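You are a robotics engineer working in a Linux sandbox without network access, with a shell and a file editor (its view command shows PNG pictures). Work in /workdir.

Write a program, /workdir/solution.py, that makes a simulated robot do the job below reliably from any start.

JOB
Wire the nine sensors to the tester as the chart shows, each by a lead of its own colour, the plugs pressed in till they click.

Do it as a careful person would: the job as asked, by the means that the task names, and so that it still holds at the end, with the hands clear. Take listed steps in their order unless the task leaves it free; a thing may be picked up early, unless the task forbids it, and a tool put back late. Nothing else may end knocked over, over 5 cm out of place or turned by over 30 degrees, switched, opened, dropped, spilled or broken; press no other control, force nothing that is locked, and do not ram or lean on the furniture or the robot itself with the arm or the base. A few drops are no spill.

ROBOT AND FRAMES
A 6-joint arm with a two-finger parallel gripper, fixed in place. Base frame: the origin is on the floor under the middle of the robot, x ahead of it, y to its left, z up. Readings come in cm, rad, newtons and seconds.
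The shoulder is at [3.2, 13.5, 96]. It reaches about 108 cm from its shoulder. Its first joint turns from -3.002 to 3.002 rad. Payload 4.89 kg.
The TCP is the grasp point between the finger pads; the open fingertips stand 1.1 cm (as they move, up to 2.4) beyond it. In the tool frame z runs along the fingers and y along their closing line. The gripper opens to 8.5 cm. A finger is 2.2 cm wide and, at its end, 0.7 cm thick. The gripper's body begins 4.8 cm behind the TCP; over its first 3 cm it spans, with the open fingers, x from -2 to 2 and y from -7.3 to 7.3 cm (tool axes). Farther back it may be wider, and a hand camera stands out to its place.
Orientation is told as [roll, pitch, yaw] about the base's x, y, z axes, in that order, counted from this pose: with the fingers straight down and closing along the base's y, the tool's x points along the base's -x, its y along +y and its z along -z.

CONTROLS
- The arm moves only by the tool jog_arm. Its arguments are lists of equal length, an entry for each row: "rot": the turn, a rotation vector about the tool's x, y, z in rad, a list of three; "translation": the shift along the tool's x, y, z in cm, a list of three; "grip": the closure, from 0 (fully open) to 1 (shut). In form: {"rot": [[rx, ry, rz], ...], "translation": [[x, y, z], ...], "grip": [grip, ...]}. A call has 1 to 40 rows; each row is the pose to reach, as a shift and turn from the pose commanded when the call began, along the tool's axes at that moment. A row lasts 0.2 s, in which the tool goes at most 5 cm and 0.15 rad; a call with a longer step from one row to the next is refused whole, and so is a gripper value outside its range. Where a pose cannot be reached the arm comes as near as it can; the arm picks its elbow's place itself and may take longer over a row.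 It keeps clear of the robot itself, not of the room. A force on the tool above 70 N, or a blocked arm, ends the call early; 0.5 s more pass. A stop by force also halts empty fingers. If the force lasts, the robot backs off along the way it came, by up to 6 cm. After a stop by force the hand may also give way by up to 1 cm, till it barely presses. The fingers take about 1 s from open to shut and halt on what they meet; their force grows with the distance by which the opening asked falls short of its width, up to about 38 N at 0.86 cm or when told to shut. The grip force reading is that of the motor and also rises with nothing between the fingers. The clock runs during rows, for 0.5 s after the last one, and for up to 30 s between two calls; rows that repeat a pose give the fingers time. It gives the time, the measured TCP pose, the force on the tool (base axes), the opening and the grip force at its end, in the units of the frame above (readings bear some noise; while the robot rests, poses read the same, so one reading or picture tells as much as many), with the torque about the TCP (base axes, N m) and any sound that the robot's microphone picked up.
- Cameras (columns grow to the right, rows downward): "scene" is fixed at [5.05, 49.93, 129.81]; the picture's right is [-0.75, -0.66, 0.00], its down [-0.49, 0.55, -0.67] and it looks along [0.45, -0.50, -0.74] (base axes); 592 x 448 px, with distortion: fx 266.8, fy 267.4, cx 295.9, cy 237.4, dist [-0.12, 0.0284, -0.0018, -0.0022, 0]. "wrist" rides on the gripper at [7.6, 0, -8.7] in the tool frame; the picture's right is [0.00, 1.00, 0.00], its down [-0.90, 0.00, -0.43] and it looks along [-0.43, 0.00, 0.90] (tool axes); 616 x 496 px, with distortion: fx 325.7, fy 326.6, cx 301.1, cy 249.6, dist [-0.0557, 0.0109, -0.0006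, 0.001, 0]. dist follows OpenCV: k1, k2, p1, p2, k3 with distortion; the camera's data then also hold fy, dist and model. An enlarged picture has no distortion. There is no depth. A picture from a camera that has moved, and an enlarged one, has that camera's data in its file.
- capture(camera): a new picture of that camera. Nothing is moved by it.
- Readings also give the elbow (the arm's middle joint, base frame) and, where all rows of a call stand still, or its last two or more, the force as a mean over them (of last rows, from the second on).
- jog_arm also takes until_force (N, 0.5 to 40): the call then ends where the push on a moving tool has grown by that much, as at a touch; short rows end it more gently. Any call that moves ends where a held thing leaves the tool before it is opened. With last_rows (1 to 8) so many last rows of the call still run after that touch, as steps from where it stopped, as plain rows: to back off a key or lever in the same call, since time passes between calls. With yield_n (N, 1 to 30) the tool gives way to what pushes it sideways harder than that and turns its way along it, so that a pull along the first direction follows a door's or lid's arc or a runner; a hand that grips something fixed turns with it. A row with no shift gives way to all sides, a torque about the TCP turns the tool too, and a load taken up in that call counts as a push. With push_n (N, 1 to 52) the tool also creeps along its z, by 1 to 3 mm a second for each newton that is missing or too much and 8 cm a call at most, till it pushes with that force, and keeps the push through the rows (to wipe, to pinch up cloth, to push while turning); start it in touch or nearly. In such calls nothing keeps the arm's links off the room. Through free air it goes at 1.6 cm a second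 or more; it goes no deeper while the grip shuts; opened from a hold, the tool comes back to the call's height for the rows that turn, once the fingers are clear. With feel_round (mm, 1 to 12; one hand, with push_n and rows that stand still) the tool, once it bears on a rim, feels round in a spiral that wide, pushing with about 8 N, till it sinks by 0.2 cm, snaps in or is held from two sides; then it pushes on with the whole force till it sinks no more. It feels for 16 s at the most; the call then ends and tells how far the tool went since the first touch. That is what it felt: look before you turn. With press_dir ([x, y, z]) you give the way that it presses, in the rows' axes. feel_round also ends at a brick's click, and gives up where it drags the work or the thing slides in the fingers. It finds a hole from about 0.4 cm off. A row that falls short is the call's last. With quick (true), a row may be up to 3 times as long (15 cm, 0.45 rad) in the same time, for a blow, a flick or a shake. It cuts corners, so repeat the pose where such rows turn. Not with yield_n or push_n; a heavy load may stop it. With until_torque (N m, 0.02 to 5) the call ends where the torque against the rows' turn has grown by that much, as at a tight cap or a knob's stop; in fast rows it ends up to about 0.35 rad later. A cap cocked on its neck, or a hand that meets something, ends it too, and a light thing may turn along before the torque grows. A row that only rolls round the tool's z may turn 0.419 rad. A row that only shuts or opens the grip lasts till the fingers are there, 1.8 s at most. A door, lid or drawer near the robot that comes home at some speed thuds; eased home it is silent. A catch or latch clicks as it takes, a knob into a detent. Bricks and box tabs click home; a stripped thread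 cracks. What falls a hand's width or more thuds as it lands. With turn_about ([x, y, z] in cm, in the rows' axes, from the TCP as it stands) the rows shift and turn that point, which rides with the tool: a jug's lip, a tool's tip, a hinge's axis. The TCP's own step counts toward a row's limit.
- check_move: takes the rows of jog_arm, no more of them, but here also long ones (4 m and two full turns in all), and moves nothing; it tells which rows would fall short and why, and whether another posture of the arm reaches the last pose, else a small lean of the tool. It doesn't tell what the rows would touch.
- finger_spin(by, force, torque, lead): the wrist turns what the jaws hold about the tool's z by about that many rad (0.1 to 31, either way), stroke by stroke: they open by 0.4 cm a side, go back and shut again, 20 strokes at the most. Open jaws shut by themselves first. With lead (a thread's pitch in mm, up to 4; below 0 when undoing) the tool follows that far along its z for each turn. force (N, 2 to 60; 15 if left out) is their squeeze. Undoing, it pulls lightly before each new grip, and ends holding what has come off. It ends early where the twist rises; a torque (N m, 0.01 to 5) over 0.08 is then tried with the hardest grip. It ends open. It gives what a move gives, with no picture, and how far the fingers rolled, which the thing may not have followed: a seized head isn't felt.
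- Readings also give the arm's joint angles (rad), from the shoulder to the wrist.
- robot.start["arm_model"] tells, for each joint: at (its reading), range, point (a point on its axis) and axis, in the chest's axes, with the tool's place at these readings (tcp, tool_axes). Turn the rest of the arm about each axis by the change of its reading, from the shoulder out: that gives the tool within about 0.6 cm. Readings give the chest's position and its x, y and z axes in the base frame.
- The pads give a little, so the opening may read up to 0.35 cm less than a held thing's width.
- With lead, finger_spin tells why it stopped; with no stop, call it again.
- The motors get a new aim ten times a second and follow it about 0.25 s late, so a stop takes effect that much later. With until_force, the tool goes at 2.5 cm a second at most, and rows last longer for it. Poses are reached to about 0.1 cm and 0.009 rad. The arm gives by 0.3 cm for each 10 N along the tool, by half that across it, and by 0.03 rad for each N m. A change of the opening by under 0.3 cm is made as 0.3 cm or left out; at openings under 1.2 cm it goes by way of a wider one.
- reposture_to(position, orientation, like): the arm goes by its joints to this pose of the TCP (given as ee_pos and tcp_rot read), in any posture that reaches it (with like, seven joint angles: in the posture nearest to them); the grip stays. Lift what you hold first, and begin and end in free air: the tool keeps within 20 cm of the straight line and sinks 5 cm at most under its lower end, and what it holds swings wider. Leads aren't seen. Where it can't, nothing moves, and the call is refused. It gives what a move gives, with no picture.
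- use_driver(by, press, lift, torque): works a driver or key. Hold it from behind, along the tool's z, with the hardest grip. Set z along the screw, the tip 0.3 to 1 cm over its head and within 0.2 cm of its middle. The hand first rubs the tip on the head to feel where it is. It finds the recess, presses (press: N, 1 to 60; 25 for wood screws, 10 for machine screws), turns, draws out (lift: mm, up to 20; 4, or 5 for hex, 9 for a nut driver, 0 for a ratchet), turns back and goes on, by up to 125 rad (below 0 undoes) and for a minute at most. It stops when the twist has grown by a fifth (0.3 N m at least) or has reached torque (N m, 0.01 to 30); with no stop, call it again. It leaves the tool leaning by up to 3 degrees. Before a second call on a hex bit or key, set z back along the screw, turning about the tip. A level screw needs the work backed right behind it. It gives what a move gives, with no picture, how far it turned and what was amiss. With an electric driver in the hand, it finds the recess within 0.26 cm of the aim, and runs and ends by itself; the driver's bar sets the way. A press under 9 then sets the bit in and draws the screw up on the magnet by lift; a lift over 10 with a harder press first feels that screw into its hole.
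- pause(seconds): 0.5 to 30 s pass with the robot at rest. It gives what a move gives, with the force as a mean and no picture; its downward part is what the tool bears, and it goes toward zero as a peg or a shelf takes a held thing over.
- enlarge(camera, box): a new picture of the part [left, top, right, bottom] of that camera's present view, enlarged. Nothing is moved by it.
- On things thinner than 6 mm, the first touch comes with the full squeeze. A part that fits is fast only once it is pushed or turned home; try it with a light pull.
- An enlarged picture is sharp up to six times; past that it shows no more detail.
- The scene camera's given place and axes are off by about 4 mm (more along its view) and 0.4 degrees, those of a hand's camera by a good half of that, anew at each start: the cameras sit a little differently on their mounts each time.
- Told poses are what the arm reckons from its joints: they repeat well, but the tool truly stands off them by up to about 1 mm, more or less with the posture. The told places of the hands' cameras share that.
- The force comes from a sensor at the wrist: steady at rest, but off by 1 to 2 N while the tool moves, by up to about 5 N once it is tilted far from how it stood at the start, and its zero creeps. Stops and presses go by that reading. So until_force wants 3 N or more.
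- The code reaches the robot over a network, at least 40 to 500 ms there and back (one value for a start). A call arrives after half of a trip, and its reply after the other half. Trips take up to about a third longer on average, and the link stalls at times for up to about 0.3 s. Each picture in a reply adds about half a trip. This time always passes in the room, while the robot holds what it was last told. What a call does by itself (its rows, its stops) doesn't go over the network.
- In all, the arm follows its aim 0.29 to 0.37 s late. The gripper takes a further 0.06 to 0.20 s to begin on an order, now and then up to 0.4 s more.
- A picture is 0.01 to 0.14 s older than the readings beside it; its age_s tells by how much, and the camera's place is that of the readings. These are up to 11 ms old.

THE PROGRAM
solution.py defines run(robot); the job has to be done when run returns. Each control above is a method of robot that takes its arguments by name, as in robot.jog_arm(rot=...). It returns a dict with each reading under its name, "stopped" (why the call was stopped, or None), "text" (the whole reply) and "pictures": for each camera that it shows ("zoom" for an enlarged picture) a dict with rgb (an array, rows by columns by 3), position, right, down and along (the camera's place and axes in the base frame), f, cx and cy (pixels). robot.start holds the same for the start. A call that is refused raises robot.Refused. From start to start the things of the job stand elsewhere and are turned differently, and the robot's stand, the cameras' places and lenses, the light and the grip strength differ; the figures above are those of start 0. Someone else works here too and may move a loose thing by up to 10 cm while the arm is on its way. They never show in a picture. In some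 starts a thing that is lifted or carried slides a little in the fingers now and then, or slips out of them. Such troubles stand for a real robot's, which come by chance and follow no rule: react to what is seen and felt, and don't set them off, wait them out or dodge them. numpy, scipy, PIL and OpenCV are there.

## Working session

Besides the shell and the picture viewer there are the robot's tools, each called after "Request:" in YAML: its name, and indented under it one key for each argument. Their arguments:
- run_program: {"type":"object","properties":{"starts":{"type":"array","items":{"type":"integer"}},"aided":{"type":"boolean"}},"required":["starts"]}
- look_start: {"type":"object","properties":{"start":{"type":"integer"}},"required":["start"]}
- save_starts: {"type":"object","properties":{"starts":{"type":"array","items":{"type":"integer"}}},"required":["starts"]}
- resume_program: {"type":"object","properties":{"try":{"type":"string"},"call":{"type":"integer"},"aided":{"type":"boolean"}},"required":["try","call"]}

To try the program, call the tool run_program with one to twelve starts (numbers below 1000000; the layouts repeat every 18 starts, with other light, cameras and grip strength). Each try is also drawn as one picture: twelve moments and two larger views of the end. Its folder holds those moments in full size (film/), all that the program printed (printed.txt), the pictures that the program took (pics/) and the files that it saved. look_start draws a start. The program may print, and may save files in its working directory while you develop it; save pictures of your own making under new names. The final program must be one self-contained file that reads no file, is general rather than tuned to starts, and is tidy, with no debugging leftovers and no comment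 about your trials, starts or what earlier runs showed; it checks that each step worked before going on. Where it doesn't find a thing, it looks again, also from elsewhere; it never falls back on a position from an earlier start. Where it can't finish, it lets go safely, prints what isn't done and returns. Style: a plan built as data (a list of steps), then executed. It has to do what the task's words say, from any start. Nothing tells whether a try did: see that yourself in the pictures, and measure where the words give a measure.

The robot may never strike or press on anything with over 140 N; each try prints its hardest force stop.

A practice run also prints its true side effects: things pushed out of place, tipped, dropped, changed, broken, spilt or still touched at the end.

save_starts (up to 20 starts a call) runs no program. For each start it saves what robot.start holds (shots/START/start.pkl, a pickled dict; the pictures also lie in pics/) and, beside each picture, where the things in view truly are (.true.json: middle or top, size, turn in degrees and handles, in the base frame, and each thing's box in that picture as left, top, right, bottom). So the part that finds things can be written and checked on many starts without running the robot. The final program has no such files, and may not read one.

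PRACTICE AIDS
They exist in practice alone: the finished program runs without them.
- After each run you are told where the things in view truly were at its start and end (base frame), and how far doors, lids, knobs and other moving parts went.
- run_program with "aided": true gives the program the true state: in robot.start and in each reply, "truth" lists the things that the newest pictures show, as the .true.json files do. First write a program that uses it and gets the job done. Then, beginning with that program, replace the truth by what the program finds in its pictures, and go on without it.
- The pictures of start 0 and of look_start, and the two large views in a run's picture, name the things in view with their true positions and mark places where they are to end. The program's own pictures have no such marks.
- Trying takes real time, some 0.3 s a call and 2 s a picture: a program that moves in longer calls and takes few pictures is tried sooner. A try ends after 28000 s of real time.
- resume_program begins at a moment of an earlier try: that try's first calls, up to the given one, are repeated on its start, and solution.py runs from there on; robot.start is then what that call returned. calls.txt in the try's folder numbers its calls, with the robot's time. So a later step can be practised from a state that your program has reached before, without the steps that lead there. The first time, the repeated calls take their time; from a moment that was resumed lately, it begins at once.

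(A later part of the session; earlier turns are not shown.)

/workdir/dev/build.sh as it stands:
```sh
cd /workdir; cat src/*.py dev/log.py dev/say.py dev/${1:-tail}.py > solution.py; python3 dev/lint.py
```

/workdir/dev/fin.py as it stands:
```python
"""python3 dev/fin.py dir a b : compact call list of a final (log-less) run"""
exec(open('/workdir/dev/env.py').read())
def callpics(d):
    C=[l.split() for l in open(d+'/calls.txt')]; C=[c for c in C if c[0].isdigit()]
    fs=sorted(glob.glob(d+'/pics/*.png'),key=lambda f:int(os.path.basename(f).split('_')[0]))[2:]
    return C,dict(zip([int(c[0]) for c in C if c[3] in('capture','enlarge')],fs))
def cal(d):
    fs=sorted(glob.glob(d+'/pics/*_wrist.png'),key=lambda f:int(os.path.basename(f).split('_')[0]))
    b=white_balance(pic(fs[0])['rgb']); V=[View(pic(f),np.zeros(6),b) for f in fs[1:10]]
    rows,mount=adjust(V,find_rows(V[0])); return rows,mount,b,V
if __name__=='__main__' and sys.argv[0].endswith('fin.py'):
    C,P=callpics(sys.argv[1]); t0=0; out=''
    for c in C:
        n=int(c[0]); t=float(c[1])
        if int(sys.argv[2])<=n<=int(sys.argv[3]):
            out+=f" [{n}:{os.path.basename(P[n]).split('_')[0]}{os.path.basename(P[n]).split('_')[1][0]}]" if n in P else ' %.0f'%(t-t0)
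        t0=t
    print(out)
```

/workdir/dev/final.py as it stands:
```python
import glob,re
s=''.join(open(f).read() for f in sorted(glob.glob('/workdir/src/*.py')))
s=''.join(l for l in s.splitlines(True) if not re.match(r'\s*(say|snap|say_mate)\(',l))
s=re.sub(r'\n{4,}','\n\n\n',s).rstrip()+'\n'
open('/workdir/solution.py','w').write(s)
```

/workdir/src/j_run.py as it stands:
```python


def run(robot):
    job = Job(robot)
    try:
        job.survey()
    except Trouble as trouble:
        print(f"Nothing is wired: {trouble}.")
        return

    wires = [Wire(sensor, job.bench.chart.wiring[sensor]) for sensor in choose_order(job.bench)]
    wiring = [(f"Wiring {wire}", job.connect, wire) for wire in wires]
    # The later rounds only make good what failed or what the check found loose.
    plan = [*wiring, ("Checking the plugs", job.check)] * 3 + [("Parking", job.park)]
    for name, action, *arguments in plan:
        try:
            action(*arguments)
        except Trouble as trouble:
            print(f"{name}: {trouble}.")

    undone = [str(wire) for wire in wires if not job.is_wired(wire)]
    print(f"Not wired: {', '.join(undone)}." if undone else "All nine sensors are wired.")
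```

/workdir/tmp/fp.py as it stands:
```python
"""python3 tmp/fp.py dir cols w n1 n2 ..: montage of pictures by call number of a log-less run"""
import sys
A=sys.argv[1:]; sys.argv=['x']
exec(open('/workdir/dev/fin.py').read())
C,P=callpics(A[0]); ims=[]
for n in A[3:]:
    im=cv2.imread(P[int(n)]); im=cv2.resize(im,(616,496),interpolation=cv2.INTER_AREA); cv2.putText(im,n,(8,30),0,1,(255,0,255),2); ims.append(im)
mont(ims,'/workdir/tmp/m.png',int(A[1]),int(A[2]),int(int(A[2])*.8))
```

```bash
cd /workdir && cat src/h_choose.py
```

```text
# ---------------------------------------------------------------- choices

CAMERA = np.array([7.6, 0.0, -8.7])
SIGHT = unit([-0.12, 0.0, 1.0])      # the middle of the wrist picture's part that the fingers leave free
GRASP_OPENING = 2.6
WIDE_OPENING = 3.8
PIN_OPENING = 0.8                    # lets a finger pass between the pins of two plugs that touch
HANG = 26.3                          # from a held plug's centre down to the tip of the hanging one
LOOP = 6.0                           # and how far behind the upright hand it hangs
ASKEW = np.radians(75)               # the hand's yaw to the rack at a sensor: it keeps the camera out of the cables
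OUTWARD = np.radians(150)            # and with a coiled lead, whose free plug stays near the held one
REGRIP_COST = 5.0                    # of having to set a plug down and grasp it anew


@dataclass
class Grasp:
    """How the hand takes a plug. The frame's x runs along the plug, and the hand comes in along its z.

    The hand leans back over the cable, so that it is nearly upright once the plug is."""
    cost: float
    frame: np.ndarray
    lean: float
    floor: float
    opening: float = GRASP_OPENING

    def pose(self, plug, standoff=0.0):
        axes = self.frame @ turn([0, self.lean, 0])
        # The pads end short of the plug's shoulder, or they would land on the socket before it does.
        forth = np.clip(0.8 - PAD_CORNER[0] * np.cos(self.lean), 0, 0.25)
        tips = plug.centre + self.frame @ [forth, 0, 0.9 - PAD_CORNER[0] * abs(np.sin(self.lean))]
        tips[2] = max(tips[2], self.floor + np.abs(axes[2, :2]) @ [PAD_CORNER[0], self.opening / 2 + FINGER - 0.4])
        return tips - PAD_CORNER[2] * axes[:, 2] - standoff * self.frame[:, 2], axes


def raised(pose, height):
    return pose[0] + height * UP, pose[1]


def backed(pose, distance):
    return pose[0] - distance * pose[1][:, 2], pose[1]


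def viewpoint(target, distance, yaw, pitch):
    axes = tool_axes(yaw, pitch)
    return target - axes @ (CAMERA + distance * SIGHT), axes


def upright_pose(held, tip, yaw):
    """The pose that sets a held plug upright with its tip at a place; the cable leaves toward yaw."""
    axes = tool_axes(yaw, held.lean - np.pi / 2)
    return tip - axes @ held.tip, axes


def hanging_pose(bench, held, place, height, yaw):
    """The pose in which a lead, held at that height above the bench, hangs over a place."""
    middle = bench.linkage.bearing(place - LOOP * heading(yaw))
    yaw = np.clip(yaw, middle - 2.7, middle + 2.7)
    centre = np.array([*place[:2], BENCH_Z + height]) - LOOP * heading(yaw)
    return bench.within_reach((centre - tool_axes(yaw) @ held.centre, tool_axes(yaw)))


def ways_out(bench, pose, opening):
    """The poses from which a hand among cables may try to rise, the likeliest first.

    It backs off; it stands upright and turns on its fingertips, which sheds a cable from a knuckle; it steps aside."""
    if pose[0][2] < BENCH_Z + 5.5:     # on the bench, backing off would drag a lead along
        yield bench.within_reach(raised(pose, 3))
    tilted = [backed((pose[0], pose[1] @ turn([0, tilt, 0])), 4) for tilt in (0, 0.2, -0.2, 0.45, -0.45)]
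    position, axes = next(filter(bench.linkage.reaches, tilted), pose)
    yield position, axes
    yaw, over = bench.linkage.angles(pose)[0], pose[0] + pose[1] @ BETWEEN_PADS + 3.7 * UP
    for spin in (0, 2.2, -2.2, 0):
        turning = ((over, tool_axes(yaw + part)) for part in np.linspace(0, spin, 12))
        yield from list(itertools.takewhile(lambda p: bench.clearance(p, opening, fingers=False) > 0.5, turning))[-1:]
    for forth, aside in ((0, 0), (0, 3), (0, -3), (-3, 0), (3, 0), (0, 6), (0, -6), (-6, 0), (6, 0)):
        step = bench.within_reach((position + forth * np.cross(UP, axes[:, 1]) + aside * axes[:, 1] + UP, axes))
        if bench.clearance(step, opening, fingers=False) > 0.5:
            yield step


def possible_grasps(bench, plug, wished_lean):
    """Grasps of a plug that lies, leans or dangles, whatever is around it."""
    dip = np.arcsin(-plug.way[2]) * (plug.way[2] < -0.35)
    rise = np.degrees(np.arcsin(max(plug.way[2], 0)))
    floor = 0.22 + (plug.centre[2] - HALF_BODY[0] if not dip and plug.centre[2] > BENCH_Z + 2.5 else BENCH_Z)
    beside = [unit((bench.socket(end) - plug.centre) * [1, 1, 0]) for end in bench.seated
              if np.linalg.norm(bench.socket(end) - plug.centre) < 7 and ROW_COLOURS[end[0]][end[1]] == plug.colour]
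    rolls, skews = (range(-180, 180, 10), (0,)) if dip else (range(-18, 19, 6), range(-16, 17, 8))
    for roll, skew in itertools.product(rolls, skews):
        frame = tool_axes(yaw_of(-plug.way) + np.radians(skew), -dip) @ turn([np.radians(roll), 0, 0])
        if dip:
            # Square to the plug's faces, from above, and beside the loop that it dangles from.
            along, across = frame[:, 1] @ plug.axes[:, :2]
            cost = 2 * abs(along * across) + 1 + frame[2, 2] + sum(2 * abs(frame[:, 2] @ way) for way in beside)
        else:
            cost = 0.25 * abs(roll) + 0.08 * abs(skew)
        for lean in (60, 55, 50, 45, 30, 15, 0, -15, -30, -45):
            short = wished_lean + (5 if dip else rise) - lean
            firm = lean >= max(45, 40 + rise) and (dip or abs(roll) <= 6)
            more = max(0.14 * short, -0.06 * short) if firm else REGRIP_COST + 0.02 * abs(lean - 15)
            yield Grasp(cost + more, frame, np.radians(lean), floor)


def grasp_risk(bench, plug, grasp):
    """What it costs that a grasp comes near other things; infinite if it cannot be made."""
    pose, near = grasp.pose(plug), grasp.pose(plug, 2)
    if pose[1][2, 2] > -0.4 or not bench.linkage.reaches(near):
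        return np.inf
    spheres = np.vstack(hand_spheres(grasp.opening))
    points, radii = pose[0] + spheres[:, :3] @ pose[1].T, spheres[:, 3]
    if min(bench.distance(points) - radii) < 0.1:
        return np.inf
    gap = min(bench.clearance(p, grasp.opening, fingers=False)
              for p in (pose, near, bench.within_reach(raised(near, 6))))
    crowd = [box_distance((points - other.centre) @ other.axes, [-HALF_BODY, HALF_BODY]) - radii
             for other in bench.loose if 1.0 < np.linalg.norm(other.centre - plug.centre) < 20]
    return 2 * max(0.0, 1.4 - gap) + np.clip(2.5 - 12 * np.min(crowd, initial=1.0), 0, 4) if gap > 0.6 else np.inf


def choose_grasp(bench, plug, wished_lean=60):
    """The best way to grasp a loose plug, or None."""
    best, least = None, np.inf
    for grasp in sorted(possible_grasps(bench, plug, wished_lean), key=lambda grasp: grasp.cost):
        if grasp.cost < least and (cost := grasp.cost + grasp_risk(bench, plug, grasp)) < least:
            best, least = grasp, cost
    return best and replace(best, cost=least)


def widened(bench, plug, grasp):
    """The grasp with the fingers opened wide, if there is room for that."""
    wide = replace(grasp, opening=WIDE_OPENING)
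    free = bench.room(bench.without(Lead(plug, None, bench.trace(plug).cable)))[bench.cells(plug.centre)] > 3.2
    return wide if free and grasp_risk(bench, plug, wide) < grasp_risk(bench, plug, grasp) + 0.3 else grasp


def pinch_pose(plug, swivel, short=0.0):
    """The pose in which the upright hand holds a lying plug by its pin, or stands that far short of it."""
    tips = plug.tip + (0.3 + short) * heading(yaw_of(plug.way))
    tips[2] = max(tips[2] - 0.25, BENCH_Z + 0.22)
    return tips + PAD_CORNER[2] * UP, tool_axes(yaw_of(plug.way) + swivel)


def choose_pinch(bench, plug):
    """(swivel, shift): which way round to take a lying plug by its pin, and the move that gives it room."""
    room, options = bench.room(bench.paint), []
    for aside in (-6, -3.5, 3.5, 6) if plug.centre[2] < BENCH_Z + 1.6 else ():
        shift = aside * unit(np.cross(UP, plug.way))
        moved = replace(plug, centre=plug.centre + shift)
        grasp = choose_grasp(bench, moved)
        for swivel in (np.pi, 0) if grasp else ():
            poses = [pinch_pose(at, swivel, short) for at in (plug, moved) for short in (0, 2)]
            if min(bench.clearance(pose, PIN_OPENING) for pose in poses) > 0.1:
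                cost = grasp.cost + 0.4 * abs(aside) - 2 * min(room[bench.cells(moved.centre)], 2.5)
                options.append((cost, swivel, shift))
    if not options:
        raise Trouble("the fingers did not get hold of the plug")
    return min(options, key=lambda option: option[0])[1:]


def choose_yaw(bench, held, end, wish):
    """(cost, yaw): the way the cable is to leave the hand while it presses a held plug into a socket.

    At a sensor the hand keeps close to the wished yaw, because the laid lead swings round with it."""
    socket, weight = bench.socket(end), 4 if end[0] == "sensor" else 1
    stubs = np.reshape([bench.socket(other) + height * UP for other in bench.seated for height in (3.8, 5.3)], (-1, 3))
    spheres = np.vstack(hand_spheres(GRASP_OPENING))
    best = np.inf, None
    for swivel in sorted(np.radians(np.arange(-330, 331, 7.5)), key=abs):
        if best[0] <= weight * abs(swivel):
            break
        pose = upright_pose(held, socket - PIN * UP, wish + swivel)
        if abs(bench.linkage.angles(pose)[0] - wish - swivel) > 1:     # the wrist would have to turn the other way
            continue
        gap = min(bench.clearance(p, GRASP_OPENING, fingers=False) for p in (pose, raised(pose, 6), backed(pose, 3)))
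        points = pose[0] + spheres[:, :3] @ pose[1].T
        near = np.min(np.linalg.norm(stubs[:, None] - points, axis=2) - spheres[:, 3], initial=9)
        cost = weight * abs(swivel) + 2 * max(0.0, 1.5 - near) + max(0.0, 2.0 - gap)
        if gap > 0.4 and cost < best[0]:
            best = cost, wish + swivel
    if best[1] is None:
        raise Trouble("there is no room for the hand at the socket")
    return best


def choose_lane(bench, sensor, lead, tried=()):
    """(cost, lane, yaw): the way from a sensor to where the lead's free plug is to lie, and the hand's yaw.

    The cable's curl should keep it off the sensors. The lane belongs on the side to which the hand will lean
    at the tester, or the cable winds round the fingers there."""
    room, socket = bench.room(bench.without(lead)), bench.frame.socket(sensor)
    goal, options = bench.chart.wiring[sensor], []
    for side in (-1, 1):
        wish = bench.frame.yaw + side * (OUTWARD if lead.coiled else ASKEW)
        cramped, yaw = choose_yaw(bench, plug_in_hand(lead.plug.colour, 1.0), ("sensor", sensor), wish)
        if lead.coiled:
            base = 2 * cramped + 0.3 * len(bench.seated)
        else:
            base = cramped + 2 * (side * lead.curl + 1) + 4 * (("tester", goal - side) in bench.seated)
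        base += 0.7 * (side * (sensor - goal) < 0)
        for slant in (27, 31, 35, 39, 43):
            way = heading(bench.frame.yaw + side * np.radians(90 + slant))
            track = room[bench.cells(socket + np.outer(np.arange(14, 29), way))]
            cost = base + np.mean(np.maximum(0, 5.0 - track) ** 2) * (not lead.coiled) + 0.07 * abs(slant - 36)
            options.append((cost + sum(2 * (way @ lane > 0.7) + (way @ lane > 0.995) for lane in tried), way, yaw))
    return min(options, key=lambda option: option[0])


def correct_lane(bench, end, lane, plug):
    """(lane, yaw) for laying a lead anew, after its free plug came to rest too near the sensors."""
    back, left, _ = (plug.centre - bench.socket(end)) @ bench.frame.axes
    angle = wrap(yaw_of(lane) - bench.frame.yaw)
    side = np.sign(angle)
    swivel = wrap(side * np.arccos(max(-1, -11 / np.hypot(back, left))) - np.arctan2(left, back))
    slant = np.clip(side * (angle + swivel), 2.0, 3.0)
    yaw = bench.seated[end] - bench.frame.yaw + swivel * (np.hypot(back, left) < 10)
    if abs(yaw) > np.pi:     # the wrist gets there the other way round
        side, yaw = -side, wrap(yaw)
    return heading(bench.frame.yaw + side * slant), bench.frame.yaw + yaw


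def choose_lead(bench, sensor):
    """(cost, lead): the best of the loose leads of a sensor's colour; the lead is None if none can be got at."""
    colour, options = ROW_COLOURS["sensor"][sensor], []
    for plug in bench.loose:
        if plug.colour == colour and (grasp := choose_grasp(bench, plug)):
            lead = bench.trace(plug)
            back, left, _ = bench.frame.local(lead.cable).T
            in_the_way = np.mean((back < -5) & (np.abs(left) < 32))
            # Another lead that lies across this one is lifted with it, and stays on if it is near the hand.
            line = np.vstack([np.linspace(plug.tip, plug.tail, 16), lead.cable])
            covered = ~np.isin(bench.paint[bench.cells(line)], (0, COLOURS.index(colour) + 1))
            crossed = bench.room(bench.without(lead))[bench.cells(lead.cable[:14])].min() < 0.9
            cost = grasp.cost + choose_lane(bench, sensor, lead)[0] + bench.bias(plug.centre)
            cost += 2 * (lead.mate is None) + 3 * min(covered.sum(), 2) + 8 * covered[:28].any() + 3 * crossed
            options.append((cost - 4 * in_the_way + 0.1 * back.mean(), lead))
    return min(options, key=lambda option: option[0], default=(30.0, None))


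def choose_spot(bench, near):
    """A free place in front of the sensors for a plug, and the way for its cable to lie from there."""
    room, options = bench.room(bench.paint), []
    for left, side in itertools.product(range(-36, 37, 3), (-1, 1)):
        place, way = bench.place(-11.5, left, 0), heading(bench.frame.yaw + side * np.radians(87))
        track = room[bench.cells(place + np.outer(np.arange(-4, 22), way))]
        cost = np.mean(np.maximum(0, 5.0 - track) ** 2) + 0.02 * np.linalg.norm(place + 16 * way - near)
        options.append((cost + 0.04 * abs(left + 8 * side) + abs(bench.bias(place)), place, way))
    return min(options, key=lambda option: option[0])[1:]


def choose_order(bench):
    """The sensors in the order that costs least.

    The tester's plugs grow as one run, so that the hand can always lean over empty sockets there."""
    sensor_of = {socket: sensor for sensor, socket in bench.chart.wiring.items()}

    def extended(run, socket):
        total, order, state = run
        state = copy.copy(state)
        cost, lead = choose_lead(state, sensor_of[socket])
        if lead:
            state.take(lead)
        state.seated = state.seated | {("sensor", sensor_of[socket]): 0.0, ("tester", socket): 0.0}
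        return total + cost - len(order) * (lead is None), order + [sensor_of[socket]], state

    runs = [(0.0, [], bench)] * 10
    for size in range(1, 10):
        runs = [min(extended(runs[first + 1], first), extended(runs[first], first + size - 1), key=lambda run: run[0])
                for first in range(10 - size)]
    return runs[0][1]
```

```bash
cd /workdir && python3 dev/fin.py keep/055_start201 500 627
```

```text
 6 [501:555z] 1 2 3 1 1 1 2 6 6 [511:565w] 2 [513:567w] 2 [515:569w] 2 [517:571w] 2 [519:573w] 2 [521:575w] 2 [523:577w] 2 [525:579w] 3 [527:581w] 2 [529:583w] 2 [531:585w] 2 [533:587w] 23 7 2 3 [538:593z] 8 1 [541:596z] 1 2 2 1 1 1 1 2 2 3 1 2 2 6 2 [557:612w] 2 [559:614w] 3 [561:616w] 3 [563:618w] 2 [565:620w] 2 [567:622w] 2 [569:624w] 2 [571:626w] 3 [573:628w] 2 [575:630w] 2 [577:633w] 2 [579:635w] 22 7 2 3 [584:640z] 7 1 [587:643z] 1 2 3 1 1 1 1 2 2 2 1 2 2 6 2 [603:659w] 2 [605:661w] 2 [607:664w] 2 [609:666w] 2 [611:668w] 2 [613:670w] 2 [615:672w] 2 [617:674w] 2 [619:676w] 2 [621:678w] 2 [623:680w] 2 [625:682w] 16 2
```

```bash
cd /workdir && python3 tmp/fp.py keep/055_start201 3 520 538 541 584 587 611 613
```

```text
(no output)
```

View /workdir/tmp/m.png

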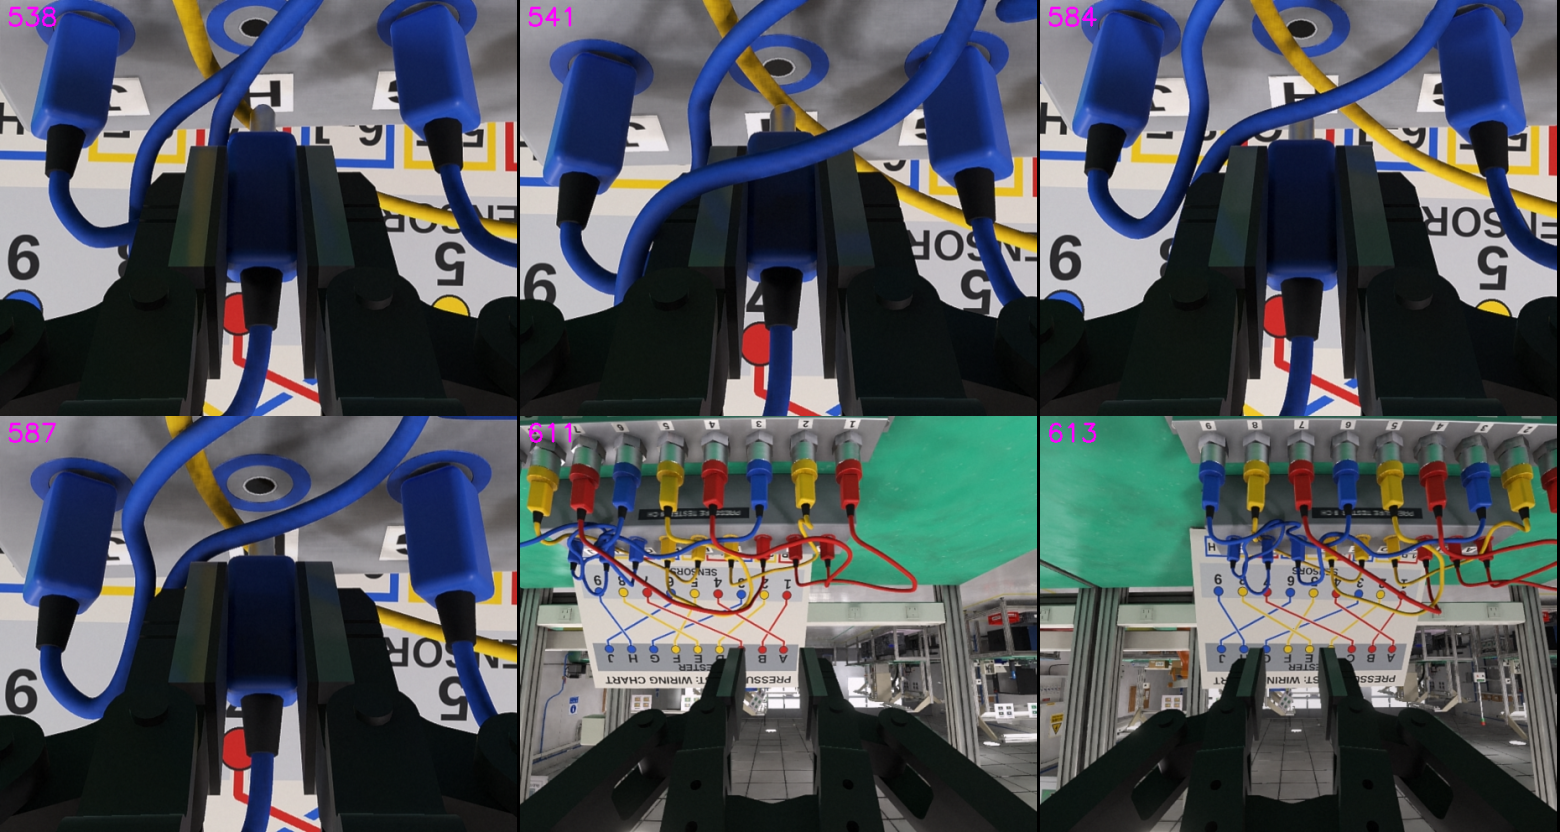

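```bash
cd /workdir && sed -i 's/job.check)\] \* 3 +/job.check)] * 4 +/; s/print(f"Not wired: {/print(f"Not wired or not fully home: {/' src/j_run.py && cat src/j_run.py | tail -14 && sh dev/build.sh | tail -2; time python3 dev/mock.py 5 0.05 1 | tail -1; python3 dev/final.py; python3 dev/lint.py -u | grep -v "unused local"; awk 'length>120' solution.py | head; cp solution.py bak/final_c.py; mkdir -p bak/r060 && cp src/* bak/r060/; wc -l solution.py
```

```text
        return

    wires = [Wire(sensor, job.bench.chart.wiring[sensor]) for sensor in choose_order(job.bench)]
    wiring = [(f"Wiring {wire}", job.connect, wire) for wire in wires]
    # The later rounds only make good what failed or what the check found loose.
    plan = [*wiring, ("Checking the plugs", job.check)] * 4 + [("Parking", job.park)]
    for name, action, *arguments in plan:
        try:
            action(*arguments)
        except Trouble as trouble:
            print(f"{name}: {trouble}.")

    undone = [str(wire) for wire in wires if not job.is_wired(wire)]
    print(f"Not wired or not fully home: {', '.join(undone)}." if undone else "All nine sensors are wired.")
[505] 4-A c-1: P60 -1.3 * <522>CLEAR -0.28 [-0. 2. 1.] [135. -30. 0.] <523>CLEAR -0.32 [-0. 2. 1.] [135. -30. 0.] <524>CLEAR -0.32 [-0. 2. 1.] [135. -30. 0.] y90/129 M<533>(20 0 t-20) P50 y-116 -1.3 -2.2 H16 <584>RISES s4:0.30 -1.3 * <595>CLEAR -0.09 [0. 2. 1.] [135. -30. 0.] <596>CLEAR -0.12 [0. 2. 1.] [135. -30. 0.] <597>CLEAR -0.12 [0. 2. 1.] [135. -30. 0.] <624>RISES <626>PRINT All nine sensors are wired.  end ['626', '0', '10']
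unused: ['run']
long lines: []
1947 solution.py
real	0m10.204s
user	0m10.054s
sys	0m0.288s
```

Request:
run_program:
  starts: [212,213,214,215,216,217,218,219,220,221,222,223]

```text
start 212: the program ran to its end; ended at 1363 s after 542 calls; force stops 0; side effects: none; picture: runs/060_start212/film.png
truly, at the start (base frame, cm): red lead middle [53.4, 19.0, 74.3]; red plug middle [48.9, 10.5, 74.7], turned 73.0 degrees; red plug middle [52.8, 9.8, 74.7], turned 6.0 degrees; yellow lead middle [48.0, 33.6, 74.3]; yellow plug middle [48.2, 24.2, 74.7], turned -78.0 degrees; yellow plug middle [52.1, 25.1, 74.7], turned -109.0 degrees; blue lead middle [51.7, -41.6, 74.3]; blue plug middle [49.4, -32.4, 74.7], turned -58.0 degrees; blue plug middle [53.4, -32.3, 74.7], turned 12.0 degrees; red lead middle [72.9, 30.8, 74.5]; red plug middle [66.0, 24.5, 74.7], turned -46.0 degrees; red plug middle [69.4, 21.8, 74.7], turned -17.0 degrees; yellow lead middle [55.8, -7.4, 74.3]; yellow plug middle [55.0, 2.1, 74.7], turned -94.0 degrees; yellow plug middle [58.9, 1.6, 74.7], turned -29.0 degrees; blue lead middle [70.4, -41.1, 74.3]
truly, at the end (base frame, cm): red lead middle [72.8, -6.7, 85.3]; red plug middle [65.5, -14.0, 82.0], turned -104.0 degrees; red plug middle [76.0, 2.0, 82.4], turned -125.0 degrees; yellow lead middle [69.4, -10.5, 87.9]; yellow plug middle [76.0, -10.0, 82.4], turned -43.0 degrees; yellow plug middle [65.5, -6.0, 82.0], turned 107.0 degrees; blue lead middle [68.6, -7.7, 87.7]; blue plug middle [65.5, 2.0, 82.0], turned -90.0 degrees; blue plug middle [76.0, -14.0, 82.4], turned 125.0 degrees; red lead middle [70.3, 11.3, 89.4]; red plug middle [65.5, 9.9, 82.1], turned -89.0 degrees; red plug middle [76.0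, 6.0, 82.4], turned 24.0 degrees; yellow lead middle [69.2, -1.4, 85.7]; yellow plug middle [65.5, 6.0, 82.0], turned -75.0 degrees; yellow plug middle [76.0, -2.0, 82.4], turned 145.0 degrees; blue lead middle [70.6, -23.5, 88.9]
Another attempt at 4-A: the plug is not where it was.
All nine sensors are wired.

start 213: the program ran to its end; ended at 1807 s after 678 calls; force stops 0; side effects: none; picture: runs/060_start213/film.png
truly, at the start (base frame, cm): red lead middle [63.1, 21.5, 74.3]; red plug middle [65.6, 12.4, 74.7], turned 106.0 degrees; red plug middle [69.1, 14.2, 74.7], turned 127.0 degrees; yellow lead middle [62.2, 29.1, 74.4]; yellow plug middle [64.1, 19.8, 74.7], turned -67.0 degrees; yellow plug middle [67.7, 21.5, 74.7], turned 28.0 degrees; blue lead middle [72.0, -26.1, 74.5]; blue plug middle [66.1, -19.0, 74.7], turned 133.0 degrees; blue plug middle [69.5, -17.0, 74.7], turned 179.0 degrees; red lead middle [85.8, 33.5, 74.3]; red plug middle [80.0, 26.0, 74.7], turned -117.0 degrees; red plug middle [83.6, 24.3, 74.7], turned -81.0 degrees; yellow lead middle [68.7, -12.9, 74.3]; yellow plug middle [70.9, -5.3, 74.7], turned -155.0 degrees; yellow plug middle [74.8, -5.6, 74.7], turned 7.0 degrees; blue lead middle [84.0, -36.5, 74.3]
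truly, at the end (base frame, cm): red lead middle [84.1, 0.6, 87.0]; red plug middle [80.5, -9.0, 82.0], turned -91.0 degrees; red plug middle [91.0, 7.0, 82.4], turned 87.0 degrees; yellow lead middle [86.6, -2.0, 88.3]; yellow plug middle [80.6, -1.1, 82.1], turned -108.0 degrees; yellow plug middle [91.0, -5.0, 82.4], turned 76.0 degrees; blue lead middle [84.3, -2.1, 85.8]; blue plug middle [80.5, 6.9, 82.1], turned -74.0 degrees; blue plug middle [91.0, -9.0, 82.4], turned 87.0 degrees; red lead middle [84.9, 11.2, 90.3]; red plug middle [80.5, 14.9, 82.0], turned -82.0 degrees; red plug middle [91.0, 11.0, 82.4], turned 91.0 degrees; yellow lead middle [88.4, -9.2, 83.5]; yellow plug middle [80.5, -13.0, 82.0], turned 75.0 degrees; yellow plug middle [91.0, -1.0, 82.4], turned 175.0 degrees; blue lead middle [85.1, -16.6, 87.7]
Not wired or not fully home: 9-H.

start 214: the program ran to its end; ended at 1780 s after 703 calls; force stops 0; side effects: none; picture: runs/060_start214/film.png
truly, at the start (base frame, cm): red lead middle [56.3, 18.8, 74.8]; red plug middle [49.4, 12.0, 74.7], turned 57.0 degrees; red plug middle [53.2, 10.7, 74.7], turned 152.0 degrees; yellow lead middle [49.0, 30.3, 74.3]; yellow plug middle [51.5, 21.2, 74.7], turned -93.0 degrees; yellow plug middle [55.1, 23.1, 74.7], turned 118.0 degrees; blue lead middle [54.2, -35.1, 74.3]; blue plug middle [52.1, -25.8, 74.7], turned -86.0 degrees; blue plug middle [56.1, -25.8, 74.7], turned -21.0 degrees; red lead middle [57.3, 25.9, 74.3]; red plug middle [61.0, 17.2, 74.7], turned 105.0 degrees; red plug middle [64.3, 19.5, 74.7], turned 6.0 degrees; yellow lead middle [52.5, -5.4, 74.3]; yellow plug middle [50.6, 3.8, 74.7], turned -88.0 degrees; yellow plug middle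 [54.6, 3.8, 74.7], turned -23.0 degrees; blue lead middle [71.0, -40.3, 74.3]
truly, at the end (base frame, cm): red lead middle [73.1, -7.6, 86.2]; red plug middle [65.5, -14.0, 82.0], turned -105.0 degrees; red plug middle [76.0, 2.0, 82.5], turned 154.0 degrees; yellow lead middle [70.9, -3.8, 85.5]; yellow plug middle [65.5, -6.0, 82.0], turned -106.0 degrees; yellow plug middle [76.0, -10.0, 82.5], turned -1.0 degrees; blue lead middle [68.4, -7.0, 86.8]; blue plug middle [65.5, 2.0, 82.0], turned -90.0 degrees; blue plug middle [76.0, -14.0, 82.4], turned 123.0 degrees; red lead middle [70.4, 6.8, 86.3]; red plug middle [76.0, 6.0, 82.5], turned 174.0 degrees; red plug middle [65.5, 10.1, 82.1], turned 105.0 degrees; yellow lead middle [69.6, -1.6, 83.1]; yellow plug middle [65.5, 6.0, 82.0], turned -76.0 degrees; yellow plug middle [76.0, -2.0, 82.4], turned 144.0 degrees; blue lead middle [71.7, -24.4, 86.7]
Another attempt at 8-E: something is in the way.
Another attempt at 8-E: something is in the way.
Another attempt at 8-E: something is in the way.
Another attempt at 8-E: something is in the way.
Another attempt at 8-E: something is in the way.
Another attempt at 6-J: something is in the way.
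All nine sensors are wired.

start 215: the program ran to its end; ended at 2395 s after 855 calls; force stops 0; side effects: none; picture: runs/060_start215/film.png
truly, at the start (base frame, cm): red lead middle [69.5, 35.5, 74.5]; red plug middle [63.7, 28.1, 74.7], turned -39.0 degrees; red plug middle [67.3, 26.2, 74.7], turned 27.0 degrees; yellow lead middle [52.2, 37.1, 74.3]; yellow plug middle [54.3, 27.9, 74.7], turned -97.0 degrees; yellow plug middle [57.9, 29.5, 74.7], turned -55.0 degrees; blue lead middle [57.9, -22.6, 74.4]; blue plug middle [58.7, -13.2, 74.7], turned -168.0 degrees; blue plug middle [62.6, -14.2, 74.7], turned 172.0 degrees; red lead middle [70.7, 40.6, 75.7]; red plug middle [71.2, 31.2, 74.9], turned -173.0 degrees; red plug middle [73.4, 32.1, 74.9], turned -163.0 degrees; yellow lead middle [59.6, -5.6, 74.3]; yellow plug middle [55.1, 2.7, 74.7], turned 90.0 degrees; yellow plug middle [59.0, 3.8, 74.7], turned -83.0 degrees; blue lead middle [74.2, -34.0, 74.3]
truly, at the end (base frame, cm): red lead middle [73.7, 5.9, 86.5]; red plug middle [70.5, -4.0, 82.0], turned -90.0 degrees; red plug middle [81.0, 12.0, 82.4], turned 57.0 degrees; yellow lead middle [75.1, -0.4, 84.5]; yellow plug middle [70.4, -8.0, 82.1], turned -108.0 degrees; yellow plug middle [81.0, 4.0, 82.4], turned -178.0 degrees; blue lead middle [76.3, 4.4, 86.1]; blue plug middle [81.0, -4.0, 82.4], turned -177.0 degrees; blue plug middle [70.5, 12.0, 82.0], turned 90.0 degrees; red lead middle [76.3, 22.1, 84.4]; red plug middle [70.5, 20.0, 82.0], turned -90.0 degrees; red plug middle [81.0, 16.0, 82.4], turned 69.0 degrees; yellow lead middle [73.7, 9.6, 86.3]; yellow plug middle [70.5, 16.0, 82.1], turned -72.0 degrees; yellow plug middle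 [81.0, 8.0, 82.5], turned 131.0 degrees; blue lead middle [75.8, -13.8, 88.4]
Another attempt at 5-F: the hand is caught.
Another attempt at 5-F: the plug has slid in the fingers.
Another attempt at 5-F: the plug sits badly in the fingers.
Another attempt at 5-F: the plug sits badly in the fingers.
All nine sensors are wired.

start 216: the program ran to its end; ended at 1434 s after 549 calls; force stops 0; side effects: none; picture: runs/060_start216/film.png
truly, at the start (base frame, cm): red lead middle [71.4, 18.1, 74.3]; red plug middle [65.7, 10.6, 74.7], turned -117.0 degrees; red plug middle [69.3, 8.9, 74.7], turned -80.0 degrees; yellow lead middle [64.3, 27.4, 74.3]; yellow plug middle [62.3, 18.1, 74.7], turned -91.0 degrees; yellow plug middle [66.3, 18.2, 74.7], turned -55.0 degrees; blue lead middle [65.9, -49.2, 74.3]; blue plug middle [62.2, -40.5, 74.7], turned -76.0 degrees; blue plug middle [66.1, -39.7, 74.7], turned -11.0 degrees; red lead middle [82.9, 28.1, 74.3]; red plug middle [78.3, 19.9, 74.7], turned -134.0 degrees; red plug middle [82.1, 18.7, 74.7], turned 93.0 degrees; yellow lead middle [66.4, -12.2, 74.3]; yellow plug middle [61.3, -4.2, 74.7], turned -66.0 degrees; yellow plug middle [65.0, -2.8, 74.7], turned -1.0 degrees; blue lead middle [82.0, -45.9, 74.3]
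truly, at the end (base frame, cm): red lead middle [78.9, -4.5, 86.6]; red plug middle [75.5, -14.0, 82.0], turned -106.0 degrees; red plug middle [86.0, 2.0, 82.4], turned 71.0 degrees; yellow lead middle [80.0, -10.2, 86.4]; yellow plug middle [75.5, -18.0, 82.0], turned -105.0 degrees; yellow plug middle [86.0, -6.0, 82.4], turned -177.0 degrees; blue lead middle [78.7, -7.6, 87.4]; blue plug middle [75.5, 2.0, 82.0], turned -90.0 degrees; blue plug middle [86.0, -14.0, 82.4], turned 93.0 degrees; red lead middle [80.6, 11.5, 88.4]; red plug middle [75.5, 10.0, 82.0], turned -90.0 degrees; red plug middle [86.0, 6.0, 82.4], turned 68.0 degrees; yellow lead middle [79.3, -1.4, 85.2]; yellow plug middle [75.5, 5.9, 82.1], turned -75.0 degrees; yellow plug middle [86.0, -2.0, 82.4], turned 107.0 degrees; blue lead middle [80.7, -22.8, 88.7]
All nine sensors are wired.

start 217: the program ran to its end; ended at 2109 s after 781 calls; force stops 0; side effects: none; picture: runs/060_start217/film.png
truly, at the start (base frame, cm): red lead middle [67.2, 36.8, 74.3]; red plug middle [62.7, 28.4, 74.7], turned -119.0 degrees; red plug middle [66.5, 27.3, 74.7], turned -55.0 degrees; yellow lead middle [57.8, 30.8, 74.3]; yellow plug middle [57.2, 21.4, 74.7], turned -94.0 degrees; yellow plug middle [61.2, 22.0, 74.7], turned -30.0 degrees; blue lead middle [59.3, -28.1, 74.3]; blue plug middle [56.2, -19.5, 74.7], turned -135.0 degrees; blue plug middle [60.1, -18.4, 74.7], turned 81.0 degrees; red lead middle [73.4, 36.6, 74.3]; red plug middle [70.5, 27.7, 74.7], turned -129.0 degrees; red plug middle [74.4, 27.2, 74.7], turned 66.0 degrees; yellow lead middle [60.1, -10.8, 74.3]; yellow plug middle [58.0, -1.8, 74.7], turned -115.0 degrees; yellow plug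 middle [62.0, -1.4, 74.7], turned -89.0 degrees; blue lead middle [76.4, -39.4, 74.3]
truly, at the end (base frame, cm): red lead middle [73.4, 0.4, 85.6]; red plug middle [70.5, -9.0, 82.0], turned -90.0 degrees; red plug middle [81.0, 7.0, 82.5], turned 56.0 degrees; yellow lead middle [75.1, -6.6, 85.1]; yellow plug middle [70.5, -1.0, 82.0], turned -90.0 degrees; yellow plug middle [81.0, -5.0, 82.4], turned -180.0 degrees; blue lead middle [74.7, -2.3, 85.2]; blue plug middle [70.5, 7.0, 82.1], turned -89.0 degrees; blue plug middle [81.1, -9.0, 82.5], turned 115.0 degrees; red lead middle [76.0, 16.9, 86.9]; red plug middle [70.5, 15.0, 82.0], turned -90.0 degrees; red plug middle [81.0, 11.0, 82.4], turned 62.0 degrees; yellow lead middle [78.0, -9.0, 85.0]; yellow plug middle [81.0, -1.0, 82.4], turned 54.0 degrees; yellow plug middle [70.5, -13.0, 82.1], turned 75.0 degrees; blue lead middle [75.3, -13.3, 86.1]
Another attempt at 5-F: the plug sits badly in the fingers.
Another attempt at 4-A: the plug has slid in the fingers.
Another attempt at 9-H: the plug has slid in the fingers.
Not wired or not fully home: 9-H.

start 218: the program ran to its end; ended at 1426 s after 561 calls; force stops 0; side effects: none; picture: runs/060_start218/film.png
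truly, at the start (base frame, cm): red lead middle [59.9, 26.1, 74.5]; red plug middle [59.0, 16.2, 74.7], turned 164.0 degrees; red plug middle [62.3, 17.7, 74.7], turned -98.0 degrees; yellow lead middle [50.6, 15.0, 74.3]; yellow plug middle [49.2, 5.7, 74.7], turned -88.0 degrees; yellow plug middle [53.2, 5.9, 74.7], turned -52.0 degrees; blue lead middle [49.7, -37.7, 74.3]; blue plug middle [48.4, -28.3, 74.7], turned -91.0 degrees; blue plug middle [52.4, -28.5, 74.7], turned -26.0 degrees; red lead middle [63.7, 24.9, 75.7]; red plug middle [67.5, 16.3, 74.7], turned -155.0 degrees; red plug middle [68.9, 17.5, 74.9], turned -142.0 degrees; yellow lead middle [51.2, -15.5, 74.3]; yellow plug middle [50.3, -6.1, 74.7], turned -93.0 degrees; yellow plug middle [54.2, -6.6, 74.7], turned -28.0 degrees; blue lead middle [68.1, -46.0, 74.4]
truly, at the end (base frame, cm): red lead middle [68.2, -9.3, 87.3]; red plug middle [65.5, -19.1, 82.1], turned -91.0 degrees; red plug middle [76.0, -3.0, 82.5], turned 56.0 degrees; yellow lead middle [72.0, -8.7, 85.6]; yellow plug middle [65.5, -11.1, 82.1], turned -105.0 degrees; yellow plug middle [76.0, -15.0, 82.4], turned 31.0 degrees; blue lead middle [69.0, -12.8, 86.8]; blue plug middle [65.5, -3.1, 82.1], turned -75.0 degrees; blue plug middle [76.0, -19.0, 82.4], turned 124.0 degrees; red lead middle [67.7, 1.2, 87.7]; red plug middle [65.5, -7.1, 82.0], turned -90.0 degrees; red plug middle [76.1, 5.0, 82.5], turned 49.0 degrees; yellow lead middle [69.2, -14.7, 84.6]; yellow plug middle [76.0, -11.0, 82.4], turned -132.0 degrees; yellow plug middle [65.5, -23.1, 82.1], turned 74.0 degrees; blue lead middle [70.4, -21.7, 83.7]
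Another attempt at 4-A: the fingers did not get hold of the plug.
All nine sensors are wired.

start 219: the program ran to its end; ended at 1435 s after 525 calls; force stops 0; side effects: none; picture: runs/060_start219/film.png
truly, at the start (base frame, cm): red lead middle [61.9, 35.1, 74.3]; red plug middle [60.1, 25.8, 74.7], turned -90.0 degrees; red plug middle [64.1, 25.9, 74.7], turned -54.0 degrees; yellow lead middle [54.6, 31.2, 74.3]; yellow plug middle [50.2, 22.8, 74.7], turned -107.0 degrees; yellow plug middle [54.0, 21.7, 74.7], turned -71.0 degrees; blue lead middle [45.5, -38.5, 74.2]; blue plug middle [49.0, -29.7, 74.7], turned -122.0 degrees; blue plug middle [52.3, -31.9, 74.7], turned -21.0 degrees; red lead middle [68.6, 39.2, 74.3]; red plug middle [67.9, 29.7, 74.7], turned -83.0 degrees; red plug middle [71.9, 30.3, 74.7], turned -47.0 degrees; yellow lead middle [54.3, -12.9, 74.3]; yellow plug middle [51.9, -5.0, 74.7], turned -130.0 degrees; yellow plug middle [55.9, -4.5, 74.7], turned -63.0 degrees; blue lead middle [56.6, -28.1, 74.3]
truly, at the end (base frame, cm): red lead middle [69.0, 0.4, 88.6]; red plug middle [65.5, -8.9, 82.1], turned -90.0 degrees; red plug middle [76.0, 7.0, 82.4], turned 56.0 degrees; yellow lead middle [71.0, 1.1, 84.3]; yellow plug middle [65.5, -1.0, 82.0], turned -106.0 degrees; yellow plug middle [76.0, -5.0, 82.4], turned 24.0 degrees; blue lead middle [70.8, -13.3, 85.4]; blue plug middle [76.0, -13.0, 82.4], turned 6.0 degrees; blue plug middle [65.5, -17.0, 82.0], turned 74.0 degrees; red lead middle [70.6, 17.1, 87.7]; red plug middle [65.5, 14.9, 82.0], turned -89.0 degrees; red plug middle [76.0, 11.0, 82.4], turned 40.0 degrees; yellow lead middle [68.9, -3.6, 85.4]; yellow plug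 middle [76.0, -1.0, 82.4], turned -132.0 degrees; yellow plug middle [65.5, -13.1, 82.1], turned 73.0 degrees; blue lead middle [68.7, -2.5, 86.4]
All nine sensors are wired.

start 220: the program ran to its end; ended at 1388 s after 530 calls; force stops 0; side effects: none; picture: runs/060_start220/film.png
truly, at the start (base frame, cm): red lead middle [69.3, 27.5, 74.3]; red plug middle [65.0, 19.0, 74.7], turned -106.0 degrees; red plug middle [68.9, 18.1, 74.7], turned -70.0 degrees; yellow lead middle [60.3, 36.8, 74.3]; yellow plug middle [58.0, 27.6, 74.7], turned -93.0 degrees; yellow plug middle [62.0, 27.5, 74.7], turned -56.0 degrees; blue lead middle [60.2, -32.4, 74.3]; blue plug middle [59.4, -23.0, 74.7], turned -94.0 degrees; blue plug middle [63.4, -23.5, 74.7], turned -29.0 degrees; red lead middle [79.0, 42.8, 74.3]; red plug middle [77.9, 33.4, 74.7], turned -86.0 degrees; red plug middle [81.9, 33.8, 74.7], turned -50.0 degrees; yellow lead middle [68.3, -0.4, 74.3]; yellow plug middle [65.8, 8.7, 74.7], turned -84.0 degrees; yellow plug middle [69.8, 8.9, 74.7], turned -19.0 degrees; blue lead middle [79.4, -34.4, 74.3]
truly, at the end (base frame, cm): red lead middle [78.6, 4.7, 88.1]; red plug middle [75.5, -4.0, 82.1], turned -89.0 degrees; red plug middle [86.0, 11.9, 82.5], turned -4.0 degrees; yellow lead middle [80.1, 9.9, 86.7]; yellow plug middle [86.0, 8.0, 82.4], turned 173.0 degrees; yellow plug middle [75.5, 16.0, 82.0], turned 106.0 degrees; blue lead middle [78.6, 2.3, 87.2]; blue plug middle [75.5, 12.0, 82.0], turned -75.0 degrees; blue plug middle [86.0, -4.0, 82.4], turned 109.0 degrees; red lead middle [80.4, 20.8, 89.1]; red plug middle [75.5, 19.9, 82.0], turned -89.0 degrees; red plug middle [86.0, 16.1, 82.5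], turned 84.0 degrees; yellow lead middle [79.3, 0.1, 85.7]; yellow plug middle [86.0, 4.0, 82.5], turned -111.0 degrees; yellow plug middle [75.5, -8.1, 82.1], turned 75.0 degrees; blue lead middle [80.3, -10.5, 90.8]
All nine sensors are wired.

start 221: the program ran to its end; ended at 3107 s after 1215 calls; force stops 0; side effects: none; picture: runs/060_start221/film.png
truly, at the start (base frame, cm): red lead middle [18.5, 49.0, 74.3]; red plug middle [25.8, 42.9, 74.7], turned -27.0 degrees; red plug middle [27.6, 46.4, 74.7], turned 5.0 degrees; yellow lead middle [11.2, 60.8, 74.3]; yellow plug middle [18.7, 55.1, 74.7], turned -26.0 degrees; yellow plug middle [20.4, 58.7, 74.7], turned 10.0 degrees; blue lead middle [61.2, 4.9, 74.3]; blue plug middle [57.3, 13.5, 74.7], turned -77.0 degrees; blue plug middle [61.2, 14.3, 74.7], turned 20.0 degrees; red lead middle [20.9, 70.0, 74.3]; red plug middle [27.5, 63.3, 74.7], turned -35.0 degrees; red plug middle [29.7, 66.7, 74.7], turned 2.0 degrees; yellow lead middle [39.6, 30.8, 74.3]; yellow plug middle [32.3, 36.9, 74.7], turned -49.0 degrees; yellow plug middle [35.4, 39.4, 74.7], turned 16.0 degrees; blue lead middle [76.5, 19.5, 74.3]
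truly, at the end (base frame, cm): red lead middle [49.3, 49.1, 84.9]; red plug middle [52.6, 39.9, 82.1], turned -61.0 degrees; red plug middle [48.8, 58.6, 82.5], turned 130.0 degrees; yellow lead middle [47.0, 51.5, 83.9]; yellow plug middle [38.6, 54.1, 82.0], turned -59.0 degrees; yellow plug middle [51.6, 55.8, 82.4], turned 150.0 degrees; blue lead middle [57.7, 40.2, 86.7]; blue plug middle [62.9, 44.6, 82.4], turned 48.0 degrees; blue plug middle [58.4, 34.3, 82.0], turned 119.0 degrees; red lead middle [38.5, 61.9, 87.0]; red plug middle [35.7, 56.9, 82.0], turned -45.0 degrees; red plug middle [46.0, 61.6, 82.5], turned 99.0 degrees; yellow lead middle [54.1, 46.4, 84.6]; yellow plug middle [54.4, 53.0, 82.4], turned 47.0 degrees; yellow plug middle [55.5, 37.2, 82.1], turned 133.0 degrees; blue lead middle [52.6, 48.2, 83.7]
Another attempt at 2-D: the plug has slid in the fingers.
Another attempt at 5-F: the plug slipped out of the fingers.
Another attempt at 5-F: something is in the way.
Another attempt at 5-F: something is in the way.
Another attempt at 5-F: something is in the way.
Another attempt at 5-F: something is in the way.
Another attempt at 5-F: something is in the way.
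Another attempt at 5-F: something is in the way.
Another attempt at 5-F: something is in the way.
Another attempt at 5-F: something is in the way.
Another attempt at 5-F: something is in the way.
Another attempt at 5-F: something is in the way.
Another attempt at 5-F: something is in the way.
Wiring 5-F: it did not work in several attempts.
Another attempt at 6-J: the plug slipped out of the fingers.
Another attempt at 5-F: something is in the way.
Another attempt at 5-F: something is in the way.
Another attempt at 5-F: something is in the way.
Another attempt at 5-F: something is in the way.
Another attempt at 5-F: something is in the way.
Another attempt at 5-F: something is in the way.
Another attempt at 5-F: something is in the way.
Another attempt at 5-F: something is in the way.
Another attempt at 5-F: something is in the way.
Another attempt at 5-F: something is in the way.
Another attempt at 5-F: something is in the way.
Another attempt at 5-F: something is in the way.
Wiring 5-F: it did not work in several attempts.
Another attempt at 3-G: the plug has slid in the fingers.
Another attempt at 5-F: the plug sits badly in the fingers.
Another attempt at 5-F: the plug sits badly in the fingers.
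Another attempt at 5-F: the plug sits badly in the fingers.
Another attempt at 5-F: the plug sits badly in the fingers.
Another attempt at 5-F: the plug sits badly in the fingers.
Not wired or not fully home: 7-C.

start 222: the program ran to its end; ended at 1496 s after 534 calls; force stops 0; side effects: none; picture: runs/060_start222/film.png
truly, at the start (base frame, cm): red lead middle [69.7, 38.4, 74.3]; red plug middle [67.6, 29.2, 74.7], turned -84.0 degrees; red plug middle [71.6, 29.2, 74.7], turned -24.0 degrees; yellow lead middle [57.4, 22.4, 74.3]; yellow plug middle [60.5, 13.4, 74.7], turned -98.0 degrees; yellow plug middle [63.9, 15.5, 74.7], turned -71.0 degrees; blue lead middle [60.0, -37.2, 74.3]; blue plug middle [59.0, -27.8, 74.7], turned -93.0 degrees; blue plug middle [62.9, -28.2, 74.7], turned -28.0 degrees; red lead middle [75.7, 36.3, 74.3]; red plug middle [77.0, 26.9, 74.7], turned 129.0 degrees; red plug middle [80.7, 28.3, 74.7], turned -54.0 degrees; yellow lead middle [65.9, -0.4, 74.3]; yellow plug middle [66.0, 9.1, 74.7], turned -100.0 degrees; yellow plug middle [69.9, 8.2, 74.7], turned -35.0 degrees; blue lead middle [79.3, -41.2, 74.3]
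truly, at the end (base frame, cm): red lead middle [78.4, 0.5, 86.9]; red plug middle [75.5, -9.0, 82.0], turned -90.0 degrees; red plug middle [86.0, 7.0, 82.4], turned 71.0 degrees; yellow lead middle [79.6, -6.5, 85.9]; yellow plug middle [86.0, -5.0, 82.4], turned -72.0 degrees; yellow plug middle [75.5, -1.0, 82.0], turned 107.0 degrees; blue lead middle [78.7, -2.9, 86.6]; blue plug middle [75.5, 6.9, 82.0], turned -74.0 degrees; blue plug middle [86.0, -9.0, 82.4], turned 103.0 degrees; red lead middle [80.5, 15.9, 88.9]; red plug middle [75.5, 15.0, 82.0], turned -89.0 degrees; red plug middle [86.0, 11.0, 82.4], turned 76.0 degrees; yellow lead middle [79.8, -5.0, 86.5]; yellow plug middle [86.0, -1.0, 82.4], turned 72.0 degrees; yellow plug middle [75.5, -13.0, 82.0], turned 75.0 degrees; blue lead middle [80.8, -15.8, 90.8]
All nine sensors are wired.

start 223: the program ran to its end; ended at 2770 s after 1165 calls; force stops 0; side effects: none; picture: runs/060_start223/film.png
truly, at the start (base frame, cm): red lead middle [58.6, 30.0, 74.3]; red plug middle [58.7, 20.6, 74.7], turned -78.0 degrees; red plug middle [62.6, 21.5, 74.7], turned -42.0 degrees; yellow lead middle [69.7, 37.4, 74.3]; yellow plug middle [66.9, 28.4, 74.7], turned -97.0 degrees; yellow plug middle [70.9, 28.0, 74.7], turned -60.0 degrees; blue lead middle [57.1, -21.3, 74.3]; blue plug middle [59.2, -12.1, 74.7], turned -23.0 degrees; blue plug middle [62.8, -13.7, 74.7], turned 9.0 degrees; red lead middle [82.9, 42.7, 74.3]; red plug middle [77.6, 34.6, 74.7], turned 64.0 degrees; red plug middle [81.8, 33.6, 74.7], turned -137.0 degrees; yellow lead middle [63.6, -6.1, 74.3]; yellow plug middle [63.8, 3.4, 74.7], turned -81.0 degrees; yellow plug middle [67.5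, 1.8, 74.7], turned -69.0 degrees; blue lead middle [81.6, -35.1, 74.7]
truly, at the end (base frame, cm): red lead middle [79.0, 3.0, 86.2]; red plug middle [75.5, -4.1, 82.0], turned -90.0 degrees; red plug middle [86.0, 12.0, 82.4], turned 87.0 degrees; yellow lead middle [81.0, 10.2, 83.4]; yellow plug middle [75.5, 16.0, 82.0], turned -105.0 degrees; yellow plug middle [86.0, 8.0, 82.4], turned 172.0 degrees; blue lead middle [81.5, 2.4, 85.6]; blue plug middle [86.0, -4.0, 82.4], turned 86.0 degrees; blue plug middle [75.6, 12.0, 82.1], turned 75.0 degrees; red lead middle [79.9, 15.4, 85.5]; red plug middle [75.5, 8.0, 82.0], turned -164.0 degrees; red plug middle [86.0, 20.0, 82.4], turned -177.0 degrees; yellow lead middle [80.8, -1.1, 82.1]; yellow plug middle [86.0, 4.0, 82.4], turned -20.0 degrees; yellow plug middle [75.5, -8.0, 82.1], turned 78.0 degrees; blue lead middle [78.6, 2.2, 81.8]
Another attempt at 9-H: the plug is not where it was.
Another attempt at 6-J: the hand cannot get at the plug.
Another attempt at 6-J: the plug is not where it was.
Another attempt at 6-J: the plug is not where it was.
Another attempt at 6-J: the plug is not where it was.
Another attempt at 6-J: the hand cannot get at the plug.
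Another attempt at 6-J: the hand cannot get at the plug.
Another attempt at 6-J: the hand cannot get at the plug.
Another attempt at 6-J: the hand is caught.
Wiring 6-J: no lead of that colour can be got at.
Another attempt at 1-B: the plug is not where it was.
Another attempt at 1-B: the plug is not where it was.
Another attempt at 4-A: the plug sits badly in the fingers.
Another attempt at 6-J: the plug is not where it was.
Another attempt at 6-J: the plug is not where it was.
Wiring 6-J: no lead of that colour can be got at.
Wiring 6-J: no lead of that colour can be got at.
Wiring 6-J: no lead of that colour can be got at.
Not wired or not fully home: 6-J.
```

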